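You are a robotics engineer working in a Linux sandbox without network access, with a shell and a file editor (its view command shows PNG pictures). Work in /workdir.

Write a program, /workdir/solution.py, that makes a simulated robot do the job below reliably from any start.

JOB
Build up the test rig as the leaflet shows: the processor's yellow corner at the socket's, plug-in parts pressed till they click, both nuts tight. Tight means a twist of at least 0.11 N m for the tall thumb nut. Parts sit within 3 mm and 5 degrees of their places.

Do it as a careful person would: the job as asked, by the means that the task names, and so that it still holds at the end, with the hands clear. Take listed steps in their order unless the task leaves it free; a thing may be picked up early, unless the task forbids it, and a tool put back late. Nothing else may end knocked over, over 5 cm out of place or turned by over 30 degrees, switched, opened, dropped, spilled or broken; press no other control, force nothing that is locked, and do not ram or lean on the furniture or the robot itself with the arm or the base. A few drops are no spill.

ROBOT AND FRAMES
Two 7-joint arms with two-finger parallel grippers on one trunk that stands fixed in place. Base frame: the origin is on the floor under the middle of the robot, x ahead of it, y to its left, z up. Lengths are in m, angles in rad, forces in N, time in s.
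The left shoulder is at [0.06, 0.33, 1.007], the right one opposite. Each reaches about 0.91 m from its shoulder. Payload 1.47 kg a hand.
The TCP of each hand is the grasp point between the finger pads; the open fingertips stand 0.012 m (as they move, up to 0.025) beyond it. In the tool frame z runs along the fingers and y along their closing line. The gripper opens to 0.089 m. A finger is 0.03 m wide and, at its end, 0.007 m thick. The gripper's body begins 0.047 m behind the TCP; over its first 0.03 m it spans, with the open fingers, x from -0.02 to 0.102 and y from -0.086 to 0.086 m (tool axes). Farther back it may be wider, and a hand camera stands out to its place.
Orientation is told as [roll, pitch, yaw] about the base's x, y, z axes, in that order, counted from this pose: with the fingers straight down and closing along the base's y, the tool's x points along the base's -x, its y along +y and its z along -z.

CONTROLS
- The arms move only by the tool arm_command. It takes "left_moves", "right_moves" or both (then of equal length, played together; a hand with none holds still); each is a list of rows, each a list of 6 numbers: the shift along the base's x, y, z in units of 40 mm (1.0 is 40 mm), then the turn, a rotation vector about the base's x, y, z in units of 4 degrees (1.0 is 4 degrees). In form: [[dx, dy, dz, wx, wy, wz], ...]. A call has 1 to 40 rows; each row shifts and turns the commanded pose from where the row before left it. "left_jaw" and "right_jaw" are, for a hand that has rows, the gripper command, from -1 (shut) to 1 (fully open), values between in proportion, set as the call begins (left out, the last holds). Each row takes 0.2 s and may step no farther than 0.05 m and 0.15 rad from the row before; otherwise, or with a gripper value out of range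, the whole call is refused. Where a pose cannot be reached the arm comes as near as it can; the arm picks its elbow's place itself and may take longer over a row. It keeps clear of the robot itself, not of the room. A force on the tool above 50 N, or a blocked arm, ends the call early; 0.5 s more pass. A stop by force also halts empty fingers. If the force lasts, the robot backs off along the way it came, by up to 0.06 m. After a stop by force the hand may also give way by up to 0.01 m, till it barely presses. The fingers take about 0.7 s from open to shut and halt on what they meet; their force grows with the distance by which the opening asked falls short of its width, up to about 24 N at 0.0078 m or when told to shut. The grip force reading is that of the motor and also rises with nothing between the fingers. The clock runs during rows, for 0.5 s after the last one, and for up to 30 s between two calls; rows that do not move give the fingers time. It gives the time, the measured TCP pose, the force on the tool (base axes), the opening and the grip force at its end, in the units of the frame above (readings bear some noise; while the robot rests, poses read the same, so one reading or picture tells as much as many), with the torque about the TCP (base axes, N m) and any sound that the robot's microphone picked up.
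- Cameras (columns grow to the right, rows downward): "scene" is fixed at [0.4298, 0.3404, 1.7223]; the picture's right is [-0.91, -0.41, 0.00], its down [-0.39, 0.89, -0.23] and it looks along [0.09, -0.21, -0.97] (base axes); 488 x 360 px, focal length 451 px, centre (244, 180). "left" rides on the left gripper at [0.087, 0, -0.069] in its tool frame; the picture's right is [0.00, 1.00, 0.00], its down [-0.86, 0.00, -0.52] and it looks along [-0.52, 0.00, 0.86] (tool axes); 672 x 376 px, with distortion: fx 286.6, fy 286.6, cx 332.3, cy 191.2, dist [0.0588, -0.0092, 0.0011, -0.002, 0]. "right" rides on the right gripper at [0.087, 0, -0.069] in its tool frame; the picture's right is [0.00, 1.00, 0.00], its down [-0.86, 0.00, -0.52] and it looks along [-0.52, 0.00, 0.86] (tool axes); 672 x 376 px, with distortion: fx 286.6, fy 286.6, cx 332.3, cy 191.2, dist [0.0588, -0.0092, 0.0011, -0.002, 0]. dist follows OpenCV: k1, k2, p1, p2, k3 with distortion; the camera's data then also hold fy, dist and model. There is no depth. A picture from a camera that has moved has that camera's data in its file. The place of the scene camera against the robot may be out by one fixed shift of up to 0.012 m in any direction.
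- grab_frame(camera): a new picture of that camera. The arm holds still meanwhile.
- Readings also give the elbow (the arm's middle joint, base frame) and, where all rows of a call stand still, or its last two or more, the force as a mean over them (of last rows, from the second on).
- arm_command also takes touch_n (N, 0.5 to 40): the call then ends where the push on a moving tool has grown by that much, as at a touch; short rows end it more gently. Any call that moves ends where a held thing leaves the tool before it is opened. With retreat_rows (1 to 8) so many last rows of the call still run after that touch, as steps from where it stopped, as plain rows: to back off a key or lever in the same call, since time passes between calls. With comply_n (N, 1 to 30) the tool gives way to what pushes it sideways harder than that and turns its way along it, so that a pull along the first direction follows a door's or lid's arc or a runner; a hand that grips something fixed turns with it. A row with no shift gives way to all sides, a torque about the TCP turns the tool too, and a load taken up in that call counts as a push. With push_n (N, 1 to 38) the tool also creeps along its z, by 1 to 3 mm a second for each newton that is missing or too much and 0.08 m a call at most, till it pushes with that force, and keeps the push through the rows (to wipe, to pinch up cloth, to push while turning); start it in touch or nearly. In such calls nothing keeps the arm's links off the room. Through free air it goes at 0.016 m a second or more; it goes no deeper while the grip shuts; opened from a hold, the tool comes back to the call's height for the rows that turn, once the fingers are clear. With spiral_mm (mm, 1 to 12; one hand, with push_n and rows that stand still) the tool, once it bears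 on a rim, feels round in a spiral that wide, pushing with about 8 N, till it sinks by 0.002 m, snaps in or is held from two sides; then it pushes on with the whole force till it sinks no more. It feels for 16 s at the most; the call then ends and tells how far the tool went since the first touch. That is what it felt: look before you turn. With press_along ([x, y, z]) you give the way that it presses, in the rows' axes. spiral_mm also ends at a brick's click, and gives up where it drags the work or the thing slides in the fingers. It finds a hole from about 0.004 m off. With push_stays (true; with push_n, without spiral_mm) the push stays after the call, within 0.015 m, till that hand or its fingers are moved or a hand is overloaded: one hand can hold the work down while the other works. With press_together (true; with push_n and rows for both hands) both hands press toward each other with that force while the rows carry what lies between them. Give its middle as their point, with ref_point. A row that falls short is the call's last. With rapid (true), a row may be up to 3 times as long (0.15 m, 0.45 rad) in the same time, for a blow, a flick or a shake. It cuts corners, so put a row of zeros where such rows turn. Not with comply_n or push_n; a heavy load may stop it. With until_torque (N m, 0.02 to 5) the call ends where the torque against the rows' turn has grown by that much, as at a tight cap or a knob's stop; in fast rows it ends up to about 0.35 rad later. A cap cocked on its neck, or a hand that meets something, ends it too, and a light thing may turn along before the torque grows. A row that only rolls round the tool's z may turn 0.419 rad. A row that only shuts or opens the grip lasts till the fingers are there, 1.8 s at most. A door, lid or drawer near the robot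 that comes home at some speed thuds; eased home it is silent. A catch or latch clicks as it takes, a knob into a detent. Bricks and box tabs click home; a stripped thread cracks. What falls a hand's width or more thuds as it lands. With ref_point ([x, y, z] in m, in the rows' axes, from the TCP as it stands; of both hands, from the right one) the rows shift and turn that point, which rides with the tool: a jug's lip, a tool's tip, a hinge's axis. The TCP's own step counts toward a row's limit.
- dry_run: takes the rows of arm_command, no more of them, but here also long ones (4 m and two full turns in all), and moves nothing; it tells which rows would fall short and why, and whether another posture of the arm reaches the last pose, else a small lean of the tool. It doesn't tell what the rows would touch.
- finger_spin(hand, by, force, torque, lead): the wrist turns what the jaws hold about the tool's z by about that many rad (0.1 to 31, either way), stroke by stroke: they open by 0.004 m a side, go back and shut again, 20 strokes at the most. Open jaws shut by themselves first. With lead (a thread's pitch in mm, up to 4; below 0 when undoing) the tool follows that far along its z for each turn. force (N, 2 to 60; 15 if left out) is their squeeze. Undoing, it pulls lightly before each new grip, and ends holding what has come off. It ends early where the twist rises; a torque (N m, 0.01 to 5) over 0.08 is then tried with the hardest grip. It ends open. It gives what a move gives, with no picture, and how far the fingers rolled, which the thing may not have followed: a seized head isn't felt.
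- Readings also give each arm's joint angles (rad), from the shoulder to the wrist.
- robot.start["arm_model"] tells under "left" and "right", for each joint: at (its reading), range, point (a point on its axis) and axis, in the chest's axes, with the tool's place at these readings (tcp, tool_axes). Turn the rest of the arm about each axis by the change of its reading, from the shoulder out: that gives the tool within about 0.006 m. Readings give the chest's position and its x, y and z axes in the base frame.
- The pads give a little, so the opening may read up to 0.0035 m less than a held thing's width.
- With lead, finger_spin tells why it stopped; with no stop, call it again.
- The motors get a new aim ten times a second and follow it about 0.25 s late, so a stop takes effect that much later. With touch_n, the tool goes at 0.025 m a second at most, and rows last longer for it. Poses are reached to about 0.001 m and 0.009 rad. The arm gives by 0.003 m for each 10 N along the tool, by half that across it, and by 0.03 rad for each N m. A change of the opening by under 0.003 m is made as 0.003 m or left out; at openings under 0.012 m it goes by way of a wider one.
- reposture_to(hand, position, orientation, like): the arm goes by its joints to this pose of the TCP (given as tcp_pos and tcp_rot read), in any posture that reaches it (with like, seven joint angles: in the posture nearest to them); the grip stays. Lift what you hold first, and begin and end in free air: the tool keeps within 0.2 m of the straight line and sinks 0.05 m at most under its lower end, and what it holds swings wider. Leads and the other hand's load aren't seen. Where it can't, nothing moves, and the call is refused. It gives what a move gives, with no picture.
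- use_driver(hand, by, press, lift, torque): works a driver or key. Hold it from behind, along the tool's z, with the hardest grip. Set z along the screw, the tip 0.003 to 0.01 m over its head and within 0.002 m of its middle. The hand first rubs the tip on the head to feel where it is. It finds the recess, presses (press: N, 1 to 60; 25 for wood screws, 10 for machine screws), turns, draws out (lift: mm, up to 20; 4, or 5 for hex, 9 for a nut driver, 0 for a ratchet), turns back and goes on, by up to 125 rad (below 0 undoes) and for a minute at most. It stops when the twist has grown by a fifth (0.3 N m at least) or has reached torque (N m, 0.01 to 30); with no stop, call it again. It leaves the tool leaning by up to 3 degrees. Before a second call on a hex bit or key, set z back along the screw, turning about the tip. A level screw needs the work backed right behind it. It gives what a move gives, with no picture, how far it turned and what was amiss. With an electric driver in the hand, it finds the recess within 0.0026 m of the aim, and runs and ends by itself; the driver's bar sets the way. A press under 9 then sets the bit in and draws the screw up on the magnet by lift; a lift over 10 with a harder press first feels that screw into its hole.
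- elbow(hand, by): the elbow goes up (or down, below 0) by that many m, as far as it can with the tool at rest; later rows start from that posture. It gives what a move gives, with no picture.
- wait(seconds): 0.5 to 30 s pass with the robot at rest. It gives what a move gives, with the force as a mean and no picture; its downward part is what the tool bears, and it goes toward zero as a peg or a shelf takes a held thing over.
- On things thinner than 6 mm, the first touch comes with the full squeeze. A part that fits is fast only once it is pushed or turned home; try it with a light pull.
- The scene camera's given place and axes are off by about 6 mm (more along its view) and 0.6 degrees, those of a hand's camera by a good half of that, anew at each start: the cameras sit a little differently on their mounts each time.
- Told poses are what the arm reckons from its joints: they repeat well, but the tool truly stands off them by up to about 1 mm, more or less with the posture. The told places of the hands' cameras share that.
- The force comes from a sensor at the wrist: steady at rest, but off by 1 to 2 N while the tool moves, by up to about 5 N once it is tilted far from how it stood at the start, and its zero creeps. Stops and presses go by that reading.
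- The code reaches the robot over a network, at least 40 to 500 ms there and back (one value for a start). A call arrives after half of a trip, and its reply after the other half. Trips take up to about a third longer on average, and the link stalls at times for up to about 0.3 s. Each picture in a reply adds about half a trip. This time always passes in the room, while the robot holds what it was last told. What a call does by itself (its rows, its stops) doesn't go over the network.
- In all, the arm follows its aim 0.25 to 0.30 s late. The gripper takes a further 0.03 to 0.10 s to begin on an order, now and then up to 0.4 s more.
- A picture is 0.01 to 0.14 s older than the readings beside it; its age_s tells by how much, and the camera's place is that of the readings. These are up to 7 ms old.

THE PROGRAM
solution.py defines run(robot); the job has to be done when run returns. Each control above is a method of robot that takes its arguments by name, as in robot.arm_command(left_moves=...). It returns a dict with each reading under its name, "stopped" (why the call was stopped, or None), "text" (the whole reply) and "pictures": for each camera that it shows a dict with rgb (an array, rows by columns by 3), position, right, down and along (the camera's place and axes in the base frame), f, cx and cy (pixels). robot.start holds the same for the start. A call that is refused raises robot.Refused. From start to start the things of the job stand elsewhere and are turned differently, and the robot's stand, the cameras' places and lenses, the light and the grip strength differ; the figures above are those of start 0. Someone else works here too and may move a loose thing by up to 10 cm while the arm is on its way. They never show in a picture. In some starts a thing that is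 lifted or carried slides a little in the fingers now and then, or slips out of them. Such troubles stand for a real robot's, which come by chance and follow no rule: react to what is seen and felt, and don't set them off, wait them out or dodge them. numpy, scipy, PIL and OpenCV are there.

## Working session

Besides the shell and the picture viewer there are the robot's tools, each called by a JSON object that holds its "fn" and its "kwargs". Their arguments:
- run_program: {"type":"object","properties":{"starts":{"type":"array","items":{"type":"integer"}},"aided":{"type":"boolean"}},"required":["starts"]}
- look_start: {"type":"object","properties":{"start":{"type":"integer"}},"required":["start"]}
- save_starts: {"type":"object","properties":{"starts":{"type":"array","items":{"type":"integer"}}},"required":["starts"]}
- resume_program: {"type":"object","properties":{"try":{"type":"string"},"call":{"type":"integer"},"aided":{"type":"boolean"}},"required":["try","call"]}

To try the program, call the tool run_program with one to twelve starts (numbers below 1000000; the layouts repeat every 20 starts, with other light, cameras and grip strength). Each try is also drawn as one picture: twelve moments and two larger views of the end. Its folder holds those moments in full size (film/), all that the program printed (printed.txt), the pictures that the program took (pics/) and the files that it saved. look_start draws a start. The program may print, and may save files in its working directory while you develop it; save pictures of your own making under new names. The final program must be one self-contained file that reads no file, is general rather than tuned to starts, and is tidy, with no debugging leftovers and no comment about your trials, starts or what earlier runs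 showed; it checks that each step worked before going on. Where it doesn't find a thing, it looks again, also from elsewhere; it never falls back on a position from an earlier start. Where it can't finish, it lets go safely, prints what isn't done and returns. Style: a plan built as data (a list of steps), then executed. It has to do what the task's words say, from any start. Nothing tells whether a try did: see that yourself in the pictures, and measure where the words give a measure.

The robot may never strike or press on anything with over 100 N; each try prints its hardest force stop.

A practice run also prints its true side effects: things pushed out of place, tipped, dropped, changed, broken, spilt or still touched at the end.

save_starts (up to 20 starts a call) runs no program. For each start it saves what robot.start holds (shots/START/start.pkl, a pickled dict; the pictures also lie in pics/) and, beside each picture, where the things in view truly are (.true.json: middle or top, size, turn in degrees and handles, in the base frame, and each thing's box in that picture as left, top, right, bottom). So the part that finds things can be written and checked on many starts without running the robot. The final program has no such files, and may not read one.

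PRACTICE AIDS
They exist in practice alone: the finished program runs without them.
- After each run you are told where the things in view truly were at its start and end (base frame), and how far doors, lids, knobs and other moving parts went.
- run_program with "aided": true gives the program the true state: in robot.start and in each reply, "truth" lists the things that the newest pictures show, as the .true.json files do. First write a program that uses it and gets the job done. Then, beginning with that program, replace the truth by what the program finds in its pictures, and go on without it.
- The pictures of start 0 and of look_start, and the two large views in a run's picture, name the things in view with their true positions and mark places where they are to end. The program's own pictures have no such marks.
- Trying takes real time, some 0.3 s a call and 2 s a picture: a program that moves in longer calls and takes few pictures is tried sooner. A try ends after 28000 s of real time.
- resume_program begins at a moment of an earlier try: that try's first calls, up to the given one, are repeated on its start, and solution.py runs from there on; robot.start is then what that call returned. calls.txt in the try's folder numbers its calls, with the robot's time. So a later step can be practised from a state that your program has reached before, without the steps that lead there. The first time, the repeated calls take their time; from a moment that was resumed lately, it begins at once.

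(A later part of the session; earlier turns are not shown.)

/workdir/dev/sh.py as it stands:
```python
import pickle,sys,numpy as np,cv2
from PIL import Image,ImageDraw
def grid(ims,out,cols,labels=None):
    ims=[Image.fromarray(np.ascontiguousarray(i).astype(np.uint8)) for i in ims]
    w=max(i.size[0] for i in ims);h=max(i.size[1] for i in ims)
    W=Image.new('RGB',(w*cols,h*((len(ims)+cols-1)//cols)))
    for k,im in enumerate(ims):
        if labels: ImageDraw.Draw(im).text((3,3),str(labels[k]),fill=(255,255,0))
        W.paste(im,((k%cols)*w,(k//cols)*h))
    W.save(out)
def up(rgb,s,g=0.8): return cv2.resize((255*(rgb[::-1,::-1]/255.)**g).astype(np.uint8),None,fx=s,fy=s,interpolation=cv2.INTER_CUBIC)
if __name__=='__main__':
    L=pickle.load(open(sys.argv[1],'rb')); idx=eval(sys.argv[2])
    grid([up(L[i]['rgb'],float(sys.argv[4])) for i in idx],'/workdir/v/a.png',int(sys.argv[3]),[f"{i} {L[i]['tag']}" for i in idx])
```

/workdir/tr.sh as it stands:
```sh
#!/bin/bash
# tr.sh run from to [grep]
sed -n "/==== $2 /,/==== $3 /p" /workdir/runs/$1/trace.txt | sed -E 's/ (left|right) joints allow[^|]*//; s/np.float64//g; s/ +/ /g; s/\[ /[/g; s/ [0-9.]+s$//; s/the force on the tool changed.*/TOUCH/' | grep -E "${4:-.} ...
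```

```bash
cd /workdir; cat dev/ld.py; cat dev/x4.py; cat dev/tail.py; ls runs | tail -30; ls shots
```

```text
import glob,pickle,sys
for f in sorted(glob.glob('/workdir/src/[a-z]_*.py')): exec(compile(open(f).read(),f,'exec'))
from sh import grid,up
np.set_printoptions(suppress=True,precision=2,linewidth=170)
def data5():
    L=pickle.load(open('/workdir/runs/005_start11/log.pkl','rb'));V=[]
    M={h:pickle.load(open(f'/workdir/dev/mount_{h}.pkl','rb')) for h in('left','right')};k={'left':0,'right':0}
    for p in L:
        h=p['hand'];d=M[h][0]
        if p['tag']=='rig': d=M[h][1][k[h]];k[h]+=1
        v=View(p,p['tool'],p['opening'],CAMERA_MOUNT@twist(np.r_[d[:3],d[3:]/1000]),np.array([1.06,1.02,1.005] if h=='left' else [1.04,1.037,1.05]));v.tag=p['tag'];v.tool=p['tool'];v.opening=p['opening'];v.hand=h;v.fingers=fingers(p["tool"],p["opening"]);V.append(v)
    return V
def ortho(V,T,xs,ys,z,s,gridmm=10):
    X,Y=np.meshgrid(np.arange(xs[1],xs[0],-s),np.arange(ys[1],ys[0],-s),indexing='ij')
    P=apply(T,np.stack([X,Y,np.full_like(X,z)],-1));st=[]
    for v in V:
        px=v.project(P);im=cv2.remap(v.image,px.astype(np.float32),None,cv2.INTER_CUBIC);im[~v.inside(px)]=np.nan
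        im[(px[...,1]>235)&(np.abs(np.abs(px[...,0]-332)-130)<50)]=np.nan;st.append(im)
    import warnings;warnings.simplefilter('ignore')
    im=np.nan_to_num(np.nanmedian(st,0));im=np.ascontiguousarray((255*np.clip(im/255,0,1)**0.65).astype(np.uint8))
    for x in range(int(np.ceil(xs[0]/gridmm))*gridmm,int(xs[1])+1,gridmm):
        r=int(round((xs[1]-x)/s));cv2.putText(im,str(x),(0,r-2),0,0.4,(255,255,0),1)
        for y in range(int(np.ceil(ys[0]/gridmm))*gridmm,int(ys[1])+1,gridmm):
            c=int(round((ys[1]-y)/s));cv2.circle(im,(c,r),1,(255,0,255),-1);cv2.putText(im,str(y),(c-10,10),0,0.4,(255,255,0),1)
    return im
def crops(V,c,r,n=6,size=330,g=0.65):
    out=[]
    for k,v in enumerate(V):
        p=v.project(np.array(c,float));d=length(v.pose[:3,3]-c);q=r/d*v.focal*1.15
        if not v.inside(p,q*0.4) or (p[1]>245 and abs(abs(p[0]-332)-140)<55): continue
        M=np.array([[-size/2/q,0,size/2+p[0]*size/2/q],[0,-size/2/q,size/2+p[1]*size/2/q]])
        im=cv2.warpAffine((255*(v.image/255)**g).astype(np.uint8),M,(size,size),flags=cv2.INTER_CUBIC)
        cv2.putText(im,str(k),(3,14),0,0.5,(255,255,0),1);out.append((d,im))
    out.sort(key=lambda t:t[0]);out=[o[1] for o in out[:n]]
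    return out+[np.zeros((size,size,3))]*(n-len(out))
def world5():
    TP=at(379.5,183.3,740,2.31);TT=at(275,-206.8,740)
    L=[('rig',RIG,at(380.5,-30.3,740,-3.22)),('holder',HOLDER,TP),('tray',TRAY,TT),('long',LONG_SINK,at(409.46,-288.7,746,5.5)@turned(y=90)),('square',SQUARE_SINK,at(538.14,-195.5,740,-4.6)),
    ('cpu',PROCESSOR,TT@at(0,0,18)),('cooler',COOLER,at(359.6,-214.1,740,1.33)),('nut',NUT,at(254.7,-257.6,748)),('nut2',NUT,at(293,-293.7,748)),('fan',FAN,at(475.4,-222.2,740,11.45)),
    ('m1',MEMORY,TP@at(-20,0,8)),('m2',MEMORY,TP@at(22,0,8)),('beeper',BEEPER,TP@at(-120,43,8)),('start',STARTER,TP@at(-120,-37,8)),('display',DISPLAY,TP@at(-70.2,43,8)@turned(y=-1.5)),('clock',CLOCK,TP@at(-70.2,-37,8)@turned(y=-1)),
    ('gfx',GRAPHICS,TP@at(120,6,8)@turned(y=-1.8)),('net',NETWORK,TP@at(68.2,38,8)@turned(y=-2)),('flash',FLASH,TP@at(68.2,-47,8)@turned(y=-1.7))]
    return [Thing(*l) for l in L]
def fits(run): return pickle.load(open(f'/workdir/runs/{run}/fits.pkl','rb'))
def fview(run,v):
    (p,a),pose=v;p=dict(p,rgb=cv2.imread(f"/workdir/runs/{run}/p{p['n']}.png")[...,::-1]);w=View(p,*a);w.pose=pose;w.n=p['n'];return w
def fthings(L): return [Thing(n,globals()[s],p) for n,s,p in L]
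def crop(v,c,r,size=400,things=(),others=(),g=0.7,col=(0,255,255)):
    p=v.project(np.array(c,float));d=length(v.pose[:3,3]-c);q=r/d*v.focal;k=size/2/q
    M=np.array([[k,0,size/2-p[0]*k],[0,k,size/2-p[1]*k]])
    im=cv2.warpAffine((255*np.clip(v.image/255,0,1)**g).astype(np.uint8),M,(size,size),flags=cv2.INTER_CUBIC)
    for t in things:
        e=Edges(v,t,[o for o in (*things,*others) if o is not t],2)
        if len(e.points):
            for x in e.pixels@M[:,:2].T+M[:,2]: cv2.circle(im,tuple(int(round(a)) for a in x),1,col,-1)
    cv2.putText(im,str(getattr(v,'n','')),(3,14),0,0.5,(255,255,0),1);return im
def show(ims,cols,name='/workdir/v/o.png'):
    ims=list(ims)+[np.zeros_like(ims[0])]*(-len(ims)%cols)
    cv2.imwrite(name,np.vstack([np.hstack(ims[i:i+cols]) for i in range(0,len(ims),cols)])[...,::-1])
def fshow(run,ks,r=40,size=330,both=True):
    F=fits(run);out=[]
    for k in ks:
        f=F[k];v=fview(run,f['views'][0]);T=moved(fthings(f['things']),f['motion'])
        if both: out.append(crop(v,T[0].middle,r,size))
        out.append(crop(v,T[0].middle,r,size,T,fthings(f['others'])))
    return out
class _U(pickle.Unpickler):
    def persistent_load(s,k): return globals().get(k)
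def state(run,k):
    b=_U(open(f'/workdir/runs/{run}/state{k}.pkl','rb')).load()[0]
    for v in b.overviews: v.image=v.image.astype(np.float32)
    b.arms[0].other,b.arms[1].other=b.arms[::-1]
    return b
def spotmap(b):
    seen,cov=mosaic(b.overviews,0);sh=sharpened(seen)
    im=np.clip(128+seen*200,0,255).astype(np.uint8);im2=np.clip(128+sh*600,0,255).astype(np.uint8)
    for c,p in b.free_spots(): cv2.circle(im,tuple(int(a) for a in ((p-AREA[0])/CELL)[::-1]),16,(255,0,0),1)
    return np.ascontiguousarray(im[::-1,::-1]),np.ascontiguousarray(im2[::-1,::-1])
def cases(run): return pickle.load(open(f'/workdir/runs/{run}/cases.pkl','rb'))
def truth_of(c):
    st=PLAN[c['step']];name=dict(processor='test processor',cooler='processor cooler').get(st.name,st.name.replace('first ','').replace('second ',''))
    m=[t for t in c.get('truth',[]) if name in t['name']]
    if len(m)>1:
        k=[t for t in fthings(c['things']) if t.shape is st.shape]
        if k: m=[max(m,key=lambda t:length(np.array(t['centre'])*1000-k[0].middle))]
    p=apply(c['last'],st.shape.middle)
    return min(m,key=lambda t:length(np.array(t['centre'])[:2]*1000-p[:2])) if m else None
def allcases(pat='011'):
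    import os
    for d in sorted(glob.glob(f'/workdir/runs/{pat}*/cases.pkl')):
        run=d.split('/')[-2]
        for c in cases(run):
            if 'views' in c: yield run,c
exec(open('/workdir/dev/ld.py').read())
b=state('015_start4',13);K=b.arms[0].kinematics;print(K.limits)
for e in (0.2,0.3,0.4,0.5,0.6,0.72,0.8,0.9,1.0):
    a=np.array([0,0.8,0,e,0,1.3,0]);pose,P,A=K.forward(a);print(e,length(apply(pose,(0,0,-247))-K.shoulder).round(1),end=' | ')
print()
for x in (740,750,760,770,780,790):
  print(x,[(z,None if (a:=K.posture(tool_pose((x,305,z),90))) is None else round(a[3],2)) for z in (808,880,900,920,940)])
print(P,A)
import pickle,json
for s in range(20):
    T=json.load(open(glob.glob(f'/workdir/shots/{s}/pics/*scene*.true.json')[0]))
    T=T if isinstance(T,list) else T.get('things',T)
    g={t['name']:t['centre'] for t in T}
    print(s,[(n[:6],round(np.hypot(c[0]-.06,abs(c[1])-.33)*1000)) for n,c in g.items() if np.hypot(c[0]-.06,abs(c[1])-.33)>.67],end='; ')


# ======== dev tail
import pickle as _pk, time as _tm, sys as _sys, os as _os, traceback as _tb
np.set_printoptions(suppress=True, precision=2, linewidth=200)
_T = open('trace.txt', 'w', buffering=1); _N = [0, 0]; _B = [None]; _FITS = []; _Q = [0]
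def note(*a): print('   *', *[round(x, 2) if isinstance(x, float) else x for x in a], file=_T)
def _d(six): return np.r_[six[:3], six[3:] / DEG]
class _Rob:
    def __init__(s, r): s.r = r; s.start = r.start; s.Refused = r.Refused
    def __getattr__(s, n):
        if n.startswith('__') or n == 'r': raise AttributeError(n)
        def f(**k):
            try: rep = getattr(s.r, n)(**k)
            except s.r.Refused as e:
                print('REFUSED', n, e, file=_T); raise
            _N[0] += 1
            if n == 'grab_frame':
                _N[1] += 1; p = rep['pictures'][k['camera']]; p['n'] = _N[0]
                cv2.imwrite(f'p{_N[0]}.png', p['rgb'][..., ::-1], [cv2.IMWRITE_PNG_COMPRESSION, 1])
                print(_N[0], 'pic', k['camera'], *[(t['centre'], t.get('yaw'), t.get('tilt')) for t in rep.get('truth', []) if _B[0] and _B[0] in t['name']], file=_T); return rep
            h = k.get('hand') or ('left' if 'left_moves' in k else 'right')
            o = {a: (round(b, 2) if isinstance(b, float) else b) for a, b in k.items() if not a.endswith('moves') and a not in ('hand', 'position', 'orientation', 'like', 'press_along')}
            extra = ' | '.join(l for l in rep['text'].split('\n') if not l.startswith(('time', 'left_', 'right_', 'chest', 'left joints', 'right joints', 'stops so')) and l.strip())
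            print(_N[0], f"{rep['time']:.0f}s", n[:4], h[0], o or '', np.array(rep[h + '_tcp_pos']) * 1000, 'F', np.array(rep[h + '_force']), 'w', round(rep[h + '_width'] * 1000, 1), extra[:400], file=_T)
            return rep
        return f
_vi = View.__init__
def _vinit(s, picture, *a):
    _vi(s, picture, *a); s.meta = ({k: v for k, v in picture.items() if k != 'rgb'}, a)
View.__init__ = _vinit
_fit = fit
def fit(things, views, others, spread, about=None, reaches=(6, 3, 2)):
    t = _tm.process_time(); r = _fit(things, views, others, spread, about, reaches)
    who = _sys._getframe(1).f_code.co_name
    if who != 'search' and not _Q[0]:
        sh = {id(v): k for k, v in globals().items() if isinstance(v, Shape)}
        _FITS.append(dict(who=who, things=[(x.name, sh[id(x.shape)], x.pose) for x in things], others=[(x.name, sh[id(x.shape)], x.pose) for x in others], views=[(v.meta, v.pose) for v in views], spread=spread, about=about, reaches=reaches, motion=r.motion))
        print(f'     fit#{len(_FITS) - 1} {who} {things[0].name} q{r.quality:.2f} n{r.count}', _d(r.change), f'{_tm.process_time() - t:.1f}s', file=_T)
    return r
_search = search
def search(things, *a, **k):
    r = _search(things, *a, **k); print('     search', things[0].name, round(r[0], 2), r[1] is not None and (r[1][:2, 3], round(heading(r[1]))), file=_T); return r
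_mf = Builder.moves_for
def _moves(s, step, part):
    t = _tm.process_time(); M = _mf(s, step, part)
    print('     route', *[a.__name__ for a, r in M], *[(r.arm.side[0], round(r.cost, 1), 'w%.1f/%.1f' % (r.width, r.opening), 'g' * int(r.grounded), 'slant', round(np.arccos(-(part.pose @ r.grip)[2, 2].clip(-1, 1)) / DEG), round(np.arccos(-(r.target @ r.grip)[2, 2].clip(-1, 1)) / DEG), r.grip[:3, 3].round(), r.grip[:3, 2].round(1)) for r in (M[0][1], M[0][1].onward) if r], f'{_tm.process_time() - t:.1f}s', file=_T); return M
Builder.moves_for = _moves
_lf = Locator.find
def _lfind(s, last):
    t = _tm.process_time(); _Q[0] = 1
    try: r = _lf(s, last)
    finally: _Q[0] = 0
    sh = {id(v): k for k, v in globals().items() if isinstance(v, Shape)}
    _FITS.append(dict(who='locate', things=[('part', sh[id(s.shape)], r.pose)], others=[(x.name, sh[id(x.shape)], x.pose) for x in s.others], views=[(v.meta, v.pose) for v in s.views], last=last, corner=s.corner, motion=np.eye(4)))
    print(f'     * locate#{len(_FITS) - 1} q{r.quality:.2f} s{r.score:.0f}', apply(r.pose, s.shape.middle), 'tilt', round(np.arccos(r.pose[2, 2].clip(-1, 1)) / DEG), f'{_tm.process_time() - t:.1f}s', file=_T); return r
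Locator.find = _lfind
_cal = calibrate
def calibrate(arm, *a):
    _cal(arm, *a); note('mount', arm.side, _d(untwist(inverse(CAMERA_MOUNT) @ arm.mount)))
class _P(_pk.Pickler):
    def persistent_id(s, o):
        if isinstance(o, Shape): return next(k for k, v in globals().items() if v is o)
        if isinstance(o, _Rob): return 'ROBOT'
        if isinstance(o, type) and globals().get(o.__name__) is o: return o.__name__
class _U(_pk.Unpickler):
    def persistent_load(s, k): return globals()[k]
def _save(b, name):
    for t in b.things: t.views = ()
    keep = [(v, v.image) for v in b.overviews]
    for v, im in keep: v.image = im.astype(np.float16)
    rep = b.link.reply; b.link.reply = {k: v for k, v in rep.items() if k != 'pictures'}
    with open(name, 'wb') as f: _P(f).dump((b, _N[0]))
    b.link.reply = rep
    for v, im in keep: v.image = im
_co = Builder.carry_out
def _carry(s, step):
    k = [x.name for x in PLAN].index(step.name)
    if k < _FROM: return True
    if k >= _UNTIL: raise Impasse('until')
    if k == 0: note('easel', s.easel.pose[:2, 3], heading(s.easel.pose), 'rig', s.rig.pose[:2, 3], [a.balance for a in s.arms], [k for k in s.link.reply if not k.startswith(('left', 'right'))])
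    _B[0] = dict(processor='test processor', cooler='processor cooler').get(step.name, step.name.replace('first ', '').replace('second ', ''))
    print(f'==== {k} {step.name} (call {_N[0]})', file=_T); _save(s, f'state{k}.pkl'); return _co(s, step)
Builder.carry_out = _carry
_run = run; _FROM = 0; _UNTIL = int('@UNTIL@'); _STATE = '@STATE@'
def print(*a, _p=print, **k):
    _p(*a, **k)
    if 'file' not in k: _p('!!!!', *a, file=_T)
def run(robot):
    global ROBOT, _FROM
    ROBOT = _Rob(robot)
    if _STATE:
        b, _N[0] = _U(open(_STATE, 'rb')).load(); _FROM = int(_STATE.split('state')[-1][:-4])
        for v in b.overviews: v.image = v.image.astype(np.float32)
        b.arms[0].other, b.arms[1].other = b.arms[::-1]; b.table_corner = b.rig.middle[:2] - (225, 310)
        Builder.__init__ = lambda s, r: s.__dict__.update(b.__dict__); Builder.get_bearings = lambda s: None
    try: _run(ROBOT)
    except Exception: print(_tb.format_exc()[-900:])
    finally: _pk.dump(_FITS, open('fits.pkl', 'wb')); print('cpu', round(_tm.process_time()))
010_start13
010_start14
010_start15
010_start16
010_start17
010_start18
010_start19
010_start4
010_start6
010_start9
011_start0
011_start1
011_start2
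011_start7
012_start4
012_start5
012_start6
012_start7
013_start10
013_start11
013_start8
013_start9
014_start20
014_start21
014_start22
014_start23
015_start4
015_start5
015_start6
015_start7
0
1
10
11
12
13
14
15
16
17
18
19
2
3
4
5
6
7
8
9
```

```bash
cd /workdir/dev; sed -i 's/length(apply(pose,(0,0,-247))-K.shoulder).round(1)/round(length(apply(pose,(0,0,-247))-K.shoulder),1)/' x4.py; python x4.py; cd ..; ./tr.sh 015_start4 13 14 'route\|!!!' 200
```

```text
[[-3.05  3.05]
 [-2.02  2.06]
 [-3.05  3.05]
 [-0.05  3.16]
 [-3.05  3.05]
 [-1.66  3.11]
 [-3.05  3.05]]
0.2 720.8 | 0.3 723.6 | 0.4 724.6 | 0.5 723.9 | 0.6 721.4 | 0.72 716.2 | 0.8 711.3 | 0.9 703.6 | 1.0 694.3 | 
740 [(808, np.float64(1.13)), (880, np.float64(1.04)), (900, np.float64(1.0)), (920, np.float64(0.94)), (940, np.float64(0.88))]
750 [(808, np.float64(1.04)), (880, np.float64(0.93)), (900, np.float64(0.88)), (920, np.float64(0.82)), (940, np.float64(0.73))]
760 [(808, np.float64(0.93)), (880, np.float64(0.8)), (900, np.float64(0.74)), (920, None), (940, None)]
770 [(808, np.float64(0.8)), (880, None), (900, None), (920, None), (940, None)]
780 [(808, None), (880, None), (900, None), (920, None), (940, None)]
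790 [(808, None), (880, None), (900, None), (920, None), (940, None)]
[[  59.97  330.12 1007.1 ]
 [  59.97  330.12 1007.1 ]
 [ 270.16  330.18 1211.19]
 [ 306.78  330.28 1173.52]
 [ 657.92  330.32 1171.12]
 [ 657.92  330.32 1171.12]
 [ 737.82  330.36 1077.38]] [[ 0.    0.   -1.  ]
 [-0.    1.    0.  ]
 [-0.72 -0.   -0.7 ]
 [-0.    1.   -0.  ]
 [-0.97 -0.    0.23]
 [-0.    1.   -0.  ]
 [-0.04  0.    1.  ]]
0 [('long h', 750)]; 1 []; 2 []; 3 []; 4 [('graphi', 704), ('square', 766), ('long h', 753)]; 5 [('square', 715)]; 6 [('graphi', 682), ('long h', 676)]; 7 [('graphi', 708), ('square', 784), ('long h', 695)]; 8 []; 9 []; 10 [('long h', 676)]; 11 []; 12 [('square', 739)]; 13 [('long h', 685)]; 14 []; 15 [('square', 720)]; 16 [('square', 710)]; 17 [('graphi', 689), ('square', 800), ('long h', 741)]; 18 []; 19 []; 
```

```bash
cd /workdir; cat dev/ed.py; grep -n "carried(" src/*.py; cat src/c_shapes.py | sed -n 40,91p; cat mkdrop.sh; cat s2.sh tr.sh sm.sh
```

```text
def sub(f,*pairs):
    f='/workdir/'+f;s=open(f).read()
    for a,b in zip(pairs[::2],pairs[1::2]):
        assert s.count(a)==1,(f,s.count(a),a);s=s.replace(a,b)
    open(f,'w').write(s)
def between(f,a,b,new):
    f='/workdir/'+f;s=open(f).read();i=s.index(a);j=s.index(b,i+1) if b else len(s)
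    open(f,'w').write(s[:i]+new+s[j:])
src/h_grasp.py:63:def carried(tool, things=()):
src/h_grasp.py:109:    return strain(arm, pose @ grip, [raised(carried(pose @ grip, [Thing(part.name, part.shape, pose)]), 10)])
src/h_pinch.py:156:                    clear = clearance(tool, route.opening, [easel], 30) >= 30 and np.allclose(carried(tool), tool)
src/h_pinch.py:203:            if strain(arm, carried(tool), poses) < 1.2 and min(clearance(raised(pose, 2), 0, obstacles) for pose in poses) > 1:
src/i_bench.py:94:        height = carried(arm.pose, self.in_hand(arm))[2, 3] - arm.pose[2, 3] + extra
src/i_bench.py:147:                pose = carried(tool_pose((*(place + nearer * inward), TABLE_Z), yaw))
src/j_work.py:118:        self.travel(arm, carried(shifted(tool, back * (over + 15))))
src/j_work.py:169:        self.travel(arm, carried(tool))
src/j_work.py:184:        self.travel(part.on, carried(target @ inverse(part.in_tool), [Thing(part.name, part.shape, target)]))
        block(x + side * (size_x - wall), y, wall, size_y, zs, colour),
        block(x, y + side * (size_y - wall), size_x, wall, zs, colour))]


class Shape:
    """Prisms, with points strewn along their edges."""

    def __init__(self, prisms, spacing=1.5, shades=(), side_light=0.55):
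        self.prisms = [*prisms, *shades]  # shades only darken; they have no edges
        self.side_light = side_light
        self.vertices = np.vstack([prism.corners for prism in prisms])
        self.low, self.high = self.vertices.min(0), self.vertices.max(0)
        self.middle = (self.low + self.high) / 2
        self.corners = np.array([(x, y, z) for x in (self.low[0], self.high[0])
                                 for y in (self.low[1], self.high[1]) for z in (self.low[2], self.high[2])])
        samples = []
        for prism in prisms:
            for a, b, first, second in prism.edges:
                run = prism.corners[b] - prism.corners[a]
                count = int(length(run) / spacing + 0.7)
                samples += [(prism.corners[a] + run * (k + 0.5) / count, run / length(run),
                             prism.normals[first], prism.normals[second]) for k in range(count)]
        self.points, self.tangents, *self.faces = np.array(samples).transpose(1, 0, 2)


@dataclass(eq=False)
class Thing:
    name: str
    shape: Shape
    pose: np.ndarray = None
    on: object = None  # the thing or the arm that bears it; None for the table
    lost: bool = False  # it is not known where it is
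    stray: bool = False  # it may lie anyhow and on anything
    views: list = ()  # those in which a stray part was found
    in_tool: np.ndarray = None  # its pose in the frame of the tool that holds it
    misses: tuple = ()  # the grips by which it did not come up
    setbacks: int = 0  # how often something has gone wrong since it was taken

    @property
    def middle(self):
        return apply(self.pose, self.shape.middle)

    @property
    def vertices(self):
        return apply(self.pose, self.shape.vertices)


def on_table(shape, pose):
    """The pose at the height at which the shape touches the table."""
    return raised(pose, TABLE_Z - apply(pose, shape.vertices)[:, 2].min())


#!/bin/bash
# mkdrop.sh 'python expression in start giving the steps (k: with drop, 100+k: without)'
cd /workdir; ./mk.sh > /dev/null; python - "$1" <<'E'
import sys
open('/workdir/solution.py','a').write(open('/workdir/dev/drop.py').read().replace('@STEPS@',sys.argv[1]))
E
python -m py_compile solution.py && wc -l solution.py
#!/bin/bash
# s2.sh run [from to]: recovery summary
./tr.sh $1 ${2:-0} ${3:-99} '====|!!!!|route|\* (locate|short|measured|room|touch|spiral|pressed|seated|wiggled|pushed)|thud|crack|REFUSED' 190 | sed -E 's/array//g; s/ \* //; s/ \[[-0-9. ]+\]$/&/; s/(touch [-0-9.]+) .*/\1/; s/.*(heard: [a-z, ]*).*/\1/' | awk '/^(====| route|!!!!|locate)/{printf "\n%s", $0; next}{printf " | %s", $0}'; echo
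#!/bin/bash
# tr.sh run from to [grep]
sed -n "/==== $2 /,/==== $3 /p" /workdir/runs/$1/trace.txt | sed -E 's/ (left|right) joints allow[^|]*//; s/np.float64//g; s/ +/ /g; s/\[ /[/g; s/ [0-9.]+s$//; s/the force on the tool changed.*/TOUCH/' | grep -E "${4:-.}" | cut -c1-${5:-200}
#!/bin/bash
# compact per-step summary: heights at touch / after pressing, plus troubles
for r in "$@"; do echo -n "$r: "; ./tr.sh $r 0 99 '====|!!!!|\* (touch|pressed|tight|wiggled)|thud|crack' 140 | sed -E 's/==== ([0-9]+) .*/|\1/; s/\* touch ([-0-9.]+) .*/t\1/; s/\* pressed ([-0-9.]+) .*/p\1/; s/\* tight /n/; s/.*(heard: [a-z, ]*).*/\1/; s/!!!! cpu.*//; s/; the comm.*//; s/([0-9]\.[0-9])[0-9]/\1/g' | tr '\n' ' ' | sed 's/  */ /g'; echo; done
```

```bash
cd /workdir; cat src/e_vision.py; cat src/f_stray.py
```

```text
# ---------------------------------------------------------------- vision

TABLE_GREY = 160.0  # pictures are scaled so that the bare table has this value
SHADED_TABLE = (138.0, 138.0, 138.0)
DIM_BRIGHTNESS = (np.eye(3) - 0.5 / 3).astype(np.float32)  # shadows change brightness more than hue


class View:
    """One picture, with its lens and the camera's pose."""

    def __init__(self, picture, tool, opening, mount, balance):
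        self.tool, self.pose, self.fingers = tool, tool @ mount, fingers(tool, opening)
        self.image = picture["rgb"].astype(np.float32) * np.float32(balance)
        self.unhidden = None
        self.size = np.array(self.image.shape[1::-1])
        self.focal = picture["f"]
        self.lens = np.array([[self.focal, 0, picture["cx"]], [0, picture.get("fy", self.focal), picture["cy"]], [0, 0, 1]])
        self.distortion = np.array(picture.get("dist", np.zeros(5)), float)

    def project(self, points):
        """Pixels of points; those that are far outside the picture get -1000."""
        x, y, z = np.moveaxis(apply(inverse(self.pose), points), -1, 0)
        outside = (z < 10) | (np.hypot(x, y) > 1.6 * z)
        z = np.where(outside, 1e6, z)
        x, y = x / z, y / z
        k1, k2, p1, p2, _ = self.distortion
        r2 = x * x + y * y
        radial = 1 + r2 * (k1 + k2 * r2)
        flat = np.stack([x * radial + 2 * p1 * x * y + p2 * (r2 + 2 * x * x),
                         y * radial + 2 * p2 * x * y + p1 * (r2 + 2 * y * y)], -1)
        return np.where(outside[..., None], -1000, flat * self.lens.diagonal()[:2] + self.lens[:2, 2])

    def inside(self, pixels, margin=0):
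        return ((pixels >= margin) & (pixels <= self.size - 1 - margin)).all(-1)

    def shows(self, pixels):
        """Which pixels are in the picture and not hidden by the fingers."""
        if self.unhidden is None:
            coarse = np.stack(np.meshgrid(*[np.arange(1.5, size, 4) for size in self.size]), -1)
            self.unhidden = cv2.erode(np.float32(self.render(coarse, self.fingers)[2] < 0), np.ones((5, 5)))
        return cv2.remap(self.unhidden, np.float32((pixels - 1.5) / 4), None, cv2.INTER_LINEAR) > 0.99

    def sample(self, pixels):
        return cv2.remap(self.image, pixels.astype(np.float32), None, cv2.INTER_LINEAR,
                         borderMode=cv2.BORDER_REPLICATE)

    def render(self, pixels, things):
        """Colour, depth and index of the thing that each pixel should show (-1 for the table)."""
        layout = pixels.shape[:-1]
        flat = cv2.undistortPoints(pixels.reshape(-1, 1, 2).astype(float), self.lens, self.distortion)[:, 0]
        rays = np.c_[flat, np.ones(len(flat))]
        colour = np.tile(SHADED_TABLE, (len(rays), 1))
        depth, owner = np.full(len(rays), 1e4), np.full(len(rays), -1)
        for index, thing in enumerate(things):
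            to_camera = inverse(self.pose) @ thing.pose
            near = self._covered(flat, apply(to_camera, thing.shape.corners))
            if not len(near):
                continue
            eye, near_flat = inverse(to_camera)[:3, 3], flat[near]
            for prism in thing.shape.prisms:
                tried = near[self._covered(near_flat, apply(to_camera, prism.corners))]
                if not len(tried):
                    continue
                slope = rays[tried] @ (to_camera[:3, :3] @ prism.normals.T) + 1e-12
                reach = (prism.offsets - prism.normals @ eye) / slope
                entries = np.where(slope < 0, reach, -np.inf)
                entry = entries.max(1)
                hit = (entry > 0) & (entry < np.where(slope > 0, reach, np.inf).min(1)) & (entry < depth[tried])
                light = np.interp(prism.normals @ thing.pose[2, :3], (0, 1), (thing.shape.side_light, 1))
                colour[tried[hit]] = light[entries[hit].argmax(1), None] * prism.colour
                depth[tried[hit]], owner[tried[hit]] = entry[hit], index
        return colour.reshape(*layout, 3), depth.reshape(layout), owner.reshape(layout)

    @staticmethod
    def _covered(flat, corners):
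        if corners[:, 2].min() < 1:
            return np.arange(len(flat) if corners[:, 2].max() > 1 else 0)
        seen = corners[:, :2] / corners[:, 2:]
        (left, top), (right, bottom) = seen.min(0), seen.max(0)
        return np.flatnonzero((flat[:, 0] >= left) & (flat[:, 0] <= right) & (flat[:, 1] >= top) & (flat[:, 1] <= bottom))


class Edges:
    """A thing's visible edge points in one view, and how well each matches at shifts across its edge."""

    PROFILE = np.arange(-4.75, 5, 0.5)  # pixels across an edge
    BLUR = np.exp(-0.5 * (np.arange(-2, 2.1, 0.5) / 0.85) ** 2)

    def __init__(self, view, thing, others, reach):
        shape, scene = thing.shape, [thing, *others, *view.fingers]
        to_eye = apply(inverse(thing.pose), view.pose[:3, 3]) - shape.points
        points = apply(thing.pose, shape.points)
        pixels = view.project(points)
        along = view.project(apply(thing.pose, shape.points + 0.1 * shape.tangents)) - pixels
        depths = apply(inverse(view.pose), points)[:, 2]
        facing = np.maximum(*[(to_eye * normals).sum(1) for normals in shape.faces]) > 0
        chosen = np.flatnonzero(facing & view.inside(pixels, 6) & (np.hypot(*along.T) * depths > 0.025 * view.focal))
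        self.view, self.points = view, points[:0]
        if len(chosen):
            chosen = chosen[view.render(pixels[chosen], scene)[1] > depths[chosen] - 0.3]
        if not len(chosen):
            return
        pixels, along = pixels[chosen], along[chosen] / np.hypot(*along[chosen].T)[:, None]
        across = along[:, ::-1] * (1, -1)
        drawn, _, owner = view.render(pixels[:, None] + across[:, None] * self.PROFILE[:, None], scene)
        middle = len(self.PROFILE) // 2
        clear = (np.linalg.norm(drawn[:, middle] - drawn[:, middle - 1], axis=1) > 18) & (owner <= len(others)).all(1)
        self.chosen, self.points, self.pixels, self.across = chosen[clear], points[chosen[clear]], pixels[clear], across[clear]
        if len(self.points):
            self._match(drawn[clear], along[clear], reach)

    def _match(self, drawn, along, reach):
        windows = np.lib.stride_tricks.sliding_window_view
        expected = windows(drawn @ DIM_BRIGHTNESS, len(self.BLUR), 1) @ (self.BLUR / self.BLUR.sum())
        expected -= expected.mean(1, keepdims=True)
        width, steps = expected.shape[1], int(2 * reach) + 1
        offsets = (np.arange(width + 2 * steps) - (width - 1) / 2 - steps) * 0.5
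        line = self.pixels[:, None] + self.across[:, None] * offsets[:, None]
        seen = np.mean([self.view.sample(line + k * along[:, None]) for k in (-1, 0, 1)], 0) @ DIM_BRIGHTNESS
        seen = windows(seen, width, 1)
        seen = seen - seen.mean(-1, keepdims=True)
        energy = (expected ** 2).sum((1, 2))[:, None]
        self.scores = np.einsum("nskw,nwk->ns", seen, expected) / np.sqrt(
            energy * ((seen ** 2).sum((2, 3)) + 0.03 * energy + 3 * width * 1.2 ** 2))
        self.shifts = np.arange(-steps, steps + 1) * 0.5
        before, here, after = self.scores[:, :-2], self.scores[:, 1:-1], self.scores[:, 2:]
        self.strengths = np.where((here > before) & (here >= after), np.clip((here - 0.5) / 0.4, 0, 1) ** 2, 0)
        self.peaks = self.shifts[1:-1] + 0.25 * (after - before) / np.maximum(2 * here - before - after, 1e-6)

    def travel(self, motion):
        """How many pixels across their edges a motion takes the points."""
        return ((self.view.project(apply(motion, self.points)) - self.pixels) * self.across).sum(-1)

    def pull(self, moved, width):
        """For each point, the way left to the matching peaks near it, and their weight."""
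        ways = self.peaks - moved[:, None]
        weights = self.strengths * np.exp(-0.5 * (ways / width) ** 2)
        total = weights.sum(1) + 1e-9
        return (weights * ways).sum(1) / total, total / (total + 0.15) * weights.max(1) ** 0.25


@dataclass
class Fit:
    motion: np.ndarray  # takes the things to where they are seen
    change: np.ndarray  # the same as a twist of the frame that the fit went by
    information: np.ndarray  # on that twist
    quality: float  # how well the edges in view match, 0 to 1
    count: int  # how many edge points are in view

    def move(self, things):
        for thing in things:
            thing.pose = self.motion @ thing.pose


def moved(things, motion):
    return [Thing(thing.name, thing.shape, motion @ thing.pose) for thing in things]


def fit(things, views, others, spread, about=None, reaches=(6, 3, 2)):
    """Moves a rigid group onto its edges in the views, with six spreads (mm, degrees) as the prior.

    The spreads are counted in the frame `about`, by default the base's axes at the first thing's middle.
    """
    about = at(*things[0].middle) if about is None else about
    prior = np.diag(1 / (np.array(spread) * (1, 1, 1, DEG, DEG, DEG)) ** 2)
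    nudges = np.diag([0.01] * 3 + [1e-4] * 3)
    six, information = np.zeros(6), np.zeros((6, 6))
    for reach in reaches:
        drawn_at = about @ twist(six)
        group = moved(things, drawn_at @ inverse(about))
        sets = [Edges(view, thing, [other for other in (*group, *others) if other is not thing], reach)
                for view in views for thing in group]
        sets = [edges for edges in sets if len(edges.points)]
        if not sets:
            return Fit(np.eye(4), np.zeros(6), np.zeros((6, 6)), 0.0, 0)

        def travels(change):
            return [edges.travel(about @ twist(change) @ inverse(drawn_at)) for edges in sets]

        jacobian = np.array([np.concatenate(travels(six + nudge)) / nudge.max() for nudge in nudges]).T
        for width in np.geomspace(0.6 * reach, 0.6, 8):
            ways, weights = np.hstack([edges.pull(gone, width) for edges, gone in zip(sets, travels(six))])
            weights /= 0.8 ** 2 * max(1, len(weights) / 300)
            information = jacobian.T * weights @ jacobian
            six = six + np.linalg.solve(information + prior, jacobian.T @ (weights * ways) - prior @ six)
    matches = np.concatenate([(edges.scores * (np.abs(edges.shifts - gone[:, None]) < 0.8)).max(1)
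                              for edges, gone in zip(sets, travels(six))])
    quality = float(np.clip((matches - 0.3) / 0.5, 0, 1).mean())
    return Fit(about @ twist(six) @ inverse(about), six, information, quality, len(matches))


# ---------------------------------------------------------------- finding a part in any attitude

DIRECTIONS = Rotation.random(4000, random_state=0).apply(UP)
DIRECTIONS = cv2.kmeans(np.float32(DIRECTIONS), 110, None, (cv2.TERM_CRITERIA_MAX_ITER, 20, 0), 1, cv2.KMEANS_PP_CENTERS)[2]


def likeness(one, other, tolerances):
    """How alike two contrasts are, from 0 to 1; their three parts lie along the first axis."""
    return np.exp(sum((a - b) ** 2 * np.float32(-0.5 / tolerance ** 2) for a, b, tolerance in zip(one, other, tolerances)))


class Portraits:
    """How a shape looks from all directions: points on it and, every fourth, just beside it, with contrasts and weights."""

    COUNT = 240

    def __init__(self, shape, chance):
        self.radius = length(shape.high - shape.low) / 2
        across = np.linspace(-1, 1, 64) * (self.radius + 6) / 220
        pixels = np.stack(np.meshgrid(across, across), -1)
        camera = View({"rgb": np.zeros((1, 1, 3)), "f": 1, "cx": 0, "cy": 0}, FINGERS_DOWN, 0, at(z=-220), 1)
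        rays = np.dstack([pixels, np.ones((64, 64))])
        cell, beside = (across[1] - across[0]) * 220, np.arange(self.COUNT) % 4 == 3
        portraits = []
        for direction in DIRECTIONS:
            attitude = frame(axes=Rotation.align_vectors([UP], [direction])[0].as_matrix())
            colour, depth, owner = camera.render(pixels, [Thing("part", shape, attitude @ at(*-shape.middle))])
            away, nearest = distance_transform_edt(owner < 0, cell, return_indices=True)
            points = apply(inverse(attitude) @ camera.pose, rays * depth[tuple(nearest)][..., None]).reshape(-1, 3)
            chosen = np.where(beside, chance.choice(np.flatnonzero((away > 1.5) & (away < 3 + cell)), self.COUNT),
                              np.resize(chance.permutation(np.flatnonzero(owner == 0)), self.COUNT))
            portraits.append((points[chosen].T, contrast(colour[tuple(nearest)]).reshape(-1, 3)[chosen].T,
                              np.where(beside, -1.5, 1) * (owner == 0).sum() * cell ** 2 / (0.75 * self.COUNT)))
        self.points, self.contrasts, self.weights = (np.array(column, np.float32) for column in zip(*portraits))


class Surprise:
    """What a view shows, without its distortion, and how well the things that are known explain it."""

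    SIZE, FOCAL = (560, 300), 230

    def __init__(self, view, things, corner):
        self.to_camera = np.float32(inverse(view.pose))
        lens = np.array([[self.FOCAL, 0, self.SIZE[0] / 2 - 0.5], [0, self.FOCAL, self.SIZE[1] / 2 - 0.5], [0, 0, 1]])
        pixels = cv2.initUndistortRectifyMap(view.lens, view.distortion, None, lens, self.SIZE, cv2.CV_32FC2)[0]
        drawn, depth, _ = view.render(pixels, [*view.fingers, *things])
        seen, drawn = (np.moveaxis(contrast(colours), -1, 0) for colours in (view.sample(pixels), drawn))
        self.seen = seen.reshape(3, -1)
        self.explained = np.max([likeness(seen, np.roll(drawn, shift, (1, 2)), (0.2, 0.13, 0.13))
                                 for shift in ((0, 0), (0, 1), (1, 0), (0, -1), (-1, 0))], 0).ravel()
        floor = [block(*(corner + 15 - way), *(2 * np.abs(way) + (way == 0) * 4000), (TABLE_Z - 1, TABLE_Z), HOLE) for way in np.eye(2) * 500]
        self.explained[view.render(pixels, [Thing("floor", Shape(floor, 500), at())])[2].ravel() == 0] += 0.5
        self.explained = np.minimum(self.explained, 1)
        self.depth = np.float32(np.pad((depth * view.shows(pixels))[1:-1, 1:-1], 1)).ravel()

    def pixels(self, x, y, z):
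        """The flat indices of the pixels for points in the camera's frame, and which points are in sight."""
        scale = self.FOCAL / np.maximum(z, 10)
        column, row = (np.clip(way * scale + size / 2, 0, size - 1).astype(np.int32) for way, size in zip((x, y), self.SIZE))
        indices = row * self.SIZE[0] + column
        return indices, np.maximum(z, 10) < self.depth.take(indices) + 2

    def support(self, indices, contrasts):
        """How much better some contrasts explain pixels than the known things do, from -1 to 1."""
        return likeness(self.seen.take(indices, 1), contrasts, (0.3, 0.27, 0.27)) - self.explained.take(indices)

    def gain(self, portraits, places, attitudes, count):
        """The area that a part would explain, for many places of its middle and attitudes."""
        places, attitudes = np.float32(apply(self.to_camera, places)), self.to_camera[:3, :3] @ np.float32(attitudes)
        which = (np.einsum("nk,nkj->nj", -places, attitudes) @ DIRECTIONS.T).argmax(1)
        indices, in_sight = self.pixels(*(attitudes @ portraits.points[which, :, :count] + places[..., None]).swapaxes(0, 1))
        support = self.support(indices, portraits.contrasts[which, :, :count].swapaxes(0, 1)) * in_sight
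        weights = portraits.weights[which, :count]
        return (np.where(weights > 0, support, np.maximum(support, 0)) * weights).sum(1) * portraits.COUNT / count


def likely_places(portraits, surprises, round_about, corner):
    """The places over the table at which the views agree best on colours of the part that nothing else explains."""
    cells = np.stack(np.meshgrid(*[middle + np.arange(-230, 230, CELL) for middle in round_about]), -1)
    points = np.float32([np.dstack([cells, np.full(cells.shape[:2], TABLE_Z + height)]) for height in range(3, 70, 7)])
    supports = []
    for surprise in surprises:
        every = np.arange(len(surprise.depth))
        support = np.max([surprise.support(every, colour) for colour in portraits.contrasts[::4, :, 0]], 0)
        indices, in_sight = surprise.pixels(*np.moveaxis(apply(surprise.to_camera, points), -1, 0))
        supports.append(support.take(indices) * in_sight)
    width = 0.25 * portraits.radius / CELL
    blobs = np.array([cv2.GaussianBlur(agreed, (0, 0), width) - 0.8 * cv2.GaussianBlur(agreed, (0, 0), 3 * width)
                      for agreed in np.maximum(np.mean(supports, 0) - 0.5 * np.std(supports, 0), 0)])
    blobs *= (cells > corner).all(-1) / (1 + (np.linalg.norm(cells - round_about, axis=2) / 150) ** 2)
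    places = []
    for _ in range(10):
        places.append(points[np.unravel_index(blobs.argmax(), blobs.shape)])
        blobs[:, np.linalg.norm(cells - places[-1][:2], axis=2) < 0.8 * portraits.radius] = -1
    return places


def distinct(poses, count):
    """The first poses that differ from all before them."""
    chosen = []
    for pose in poses:
        if all(length(pose[:3, 3] - other[:3, 3]) > 6 or (pose[:3, :3] * other[:3, :3]).sum() < 2.8 for other in chosen):
            chosen.append(pose)
            if len(chosen) == count:
                break
    return chosen


def relief(things):
    """The height of the table and of what stands on it, in cells of 1 mm."""
    heights = np.full(np.int32(AREA[1] - AREA[0]), TABLE_Z, np.float32)
    for corners in sorted((apply(thing.pose, prism.corners) for thing in things for prism in thing.shape.prisms),
                          key=lambda corners: corners[:, 2].max()):
        cv2.fillConvexPoly(heights, cv2.convexHull(np.int32(corners[:, 1::-1] - AREA[0, ::-1])), corners[:, 2].max())
    return heights


def headroom(ground, points):
    """How far points are over a relief."""
    cells = np.clip(points[..., :2] - AREA[0], 0, np.array(ground.shape) - 1).astype(int)
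    return points[..., 2] - ground[cells[..., 0], cells[..., 1]]


@dataclass(order=True)
class Sighting:
    score: float
    quality: float
    pose: np.ndarray = field(compare=False)


class Locator:
    """Finds a part that may lie anyhow, among known things, in some views. It moves frames at the part's middle."""

    TURNS = [at(), turned(x=180), turned(y=180), *[at(yaw=yaw) for yaw in (45, 90, 135, 180, 270)]]
    FACES = [at(), turned(x=180), turned(x=90), turned(x=-90), turned(y=90), turned(y=-90)]

    def __init__(self, shape, views, others, corner):
        self.shape, self.views, self.others, self.corner = shape, views, others, corner
        self.chance = np.random.default_rng(0)
        self.portraits = Portraits(shape, self.chance)
        self.surprises = [Surprise(view, others, corner) for view in views]
        self.widened, self.narrowed, self.solid = (change(relief(others), np.ones((size, size)))  # slots are not solid
                                                   for change, size in ((cv2.dilate, 5), (cv2.erode, 5), (cv2.erode, 15)))
        self.surface = np.vstack([shape.vertices - shape.middle, *self.portraits.points[:, :, :48:4].swapaxes(1, 2)])

    def gains(self, poses, count):
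        return np.mean([surprise.gain(self.portraits, poses[:, :3, 3], poses[:, :3, :3], count)
                        for surprise in self.surprises], 0)

    def improve(self, poses, spreads, count=Portraits.COUNT, freedom=1, tries=20):
        """Takes the best of some random steps from each pose, again and again; returns the best pose first."""
        for spread in spreads:
            layout = (len(poses), tries, 6)
            steps = spread * self.chance.normal(size=layout) * self.chance.uniform(0.2, 1, layout) * freedom
            steps[:, 0] = 0
            near = np.repeat(poses, tries, 0)
            near[:, :3, 3] += steps[..., :3].reshape(-1, 3) * (4 + 0.3 * self.portraits.radius)
            near[:, :3, :3] = Rotation.from_rotvec(steps[..., 3:].reshape(-1, 3)).as_matrix() @ near[:, :3, :3]
            gains = self.gains(near, count).reshape(-1, tries)
            poses = near[gains.argmax(1) + tries * np.arange(len(poses))]
        return poses[np.argsort(-gains.max(1))]

    def rest_heights(self, poses, ground):
        """How high the part's middle would be if it were lowered from each pose onto the ground."""
        points = self.surface @ poses[:, :3, :3].transpose(0, 2, 1) + poses[:, None, :3, 3]
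        return poses[:, 2, 3] - headroom(ground, points).min(1)

    def toppled(self, pose, steps):
        """The pose after the part has been let tip, by some steps of 3 degrees, as long as that lowers it."""
        tips = [np.eye(3), *[rotation(3 * DEG * np.array([np.cos(way), np.sin(way), 0])) for way in np.arange(16) * np.pi / 8]]
        for _ in range(steps):
            near = np.array([frame(pose[:3, 3], tip @ pose[:3, :3]) for tip in tips])
            heights = self.rest_heights(near, self.widened)
            pose = raised(near[heights.argmin()], heights.min() - pose[2, 3])
        return pose

    def fitted(self, pose):
        """The nearest pose that fits the edges, with how strongly edges, colours and gravity speak for it."""
        part = Thing("part", self.shape, pose @ at(*-self.shape.middle))
        seen = fit([part], self.views, self.others, (3, 3, 3, 8, 8, 8), reaches=(6, 3, 2))
        pose = seen.motion @ pose
        hovers = pose[2, 3] - self.toppled(pose, 6)[2, 3]
        dips, sinks = (self.rest_heights(pose[None], ground)[0] - pose[2, 3] for ground in (self.narrowed, self.solid))
        rests = np.clip(1.35 - 0.25 * max(hovers, dips), 0.3, 1) * np.clip(2 - 0.5 * sinks, 0.05, 1)
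        score = (seen.quality - 0.4) * seen.count * max(self.gains(pose[None], Portraits.COUNT)[0], 1)
        return Sighting(score * rests if score > 0 else score, seen.quality * (sinks < 5), pose)

    def resting_at(self, place, face):
        """Sightings that start from resting on one face, in the headings that suit best."""
        poses = np.array([at(*place, yaw) @ face for yaw in range(0, 360, 45)])
        for spreads in ((0.5, 0.4, 0.3), (0.2, 0.15, 0.1)):
            poses[:, 2, 3] = self.rest_heights(poses, self.narrowed)
            poses = self.improve(poses, spreads, freedom=(1, 1, 0, 0, 0, 0.7))
        return map(self.fitted, distinct(poses, round(75 / self.portraits.radius)))

    def find(self, last_pose):
        """The best sighting round about the place where the part was last."""
        last = last_pose @ at(*self.shape.middle)
        lying = [at(*place, yaw) @ face for place in likely_places(self.portraits, self.surprises, last[:2, 3], self.corner)
                 for face in self.FACES for yaw in range(0, 360, 45)]
        lying = self.improve(np.array(lying), (0.6, 0.6, 0.5, 0.4, 0.3, 0.2), 60)
        lying = self.improve(np.array(distinct(lying, 40)), np.geomspace(0.4, 0.06, 10))
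        fallen = [shifted(last, (x, y, TABLE_Z + height - last[2, 3]))
                  for x in (-20, 0, 20) for y in (-20, 0, 20) for height in range(5, 75, 10)]
        fallen = self.improve(np.array(fallen), np.geomspace(0.25, 0.05, 10))
        found = [self.fitted(pose) for pose in [last, *distinct(lying, 7), *distinct(fallen, 3)]]
        if max(found).quality > 0.35:
            found += [seen for face in self.FACES for seen in self.resting_at(max(found).pose[:3, 3], face)]
        found += [self.fitted(self.toppled(pose, 20)) for pose in distinct([seen.pose for seen in sorted(found, reverse=True)], 3)]
        return self.refine(max(found).pose @ at(*-self.shape.middle))

    def refine(self, pose):
        """The best sighting near a pose; the part is taken to be turned over only if that fits clearly better."""
        best = self.fitted(pose @ at(*self.shape.middle))
        bases = distinct([best.pose, self.toppled(best.pose, 20)], 2)
        turned_over = self.improve(np.vstack([base @ self.TURNS for base in bases])[1:], np.geomspace(0.15, 0.04, 8))
        rival = max(map(self.fitted, turned_over[:9]))
        best = rival if rival.score > best.score + 0.05 * abs(best.score) else best
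        best = max(best, *[self.fitted(best.pose @ turned(*tilt)) for tilt in np.r_[np.eye(3), -np.eye(3)] * 7])
        return Sighting(best.score, best.quality, best.pose @ at(*-self.shape.middle))
```

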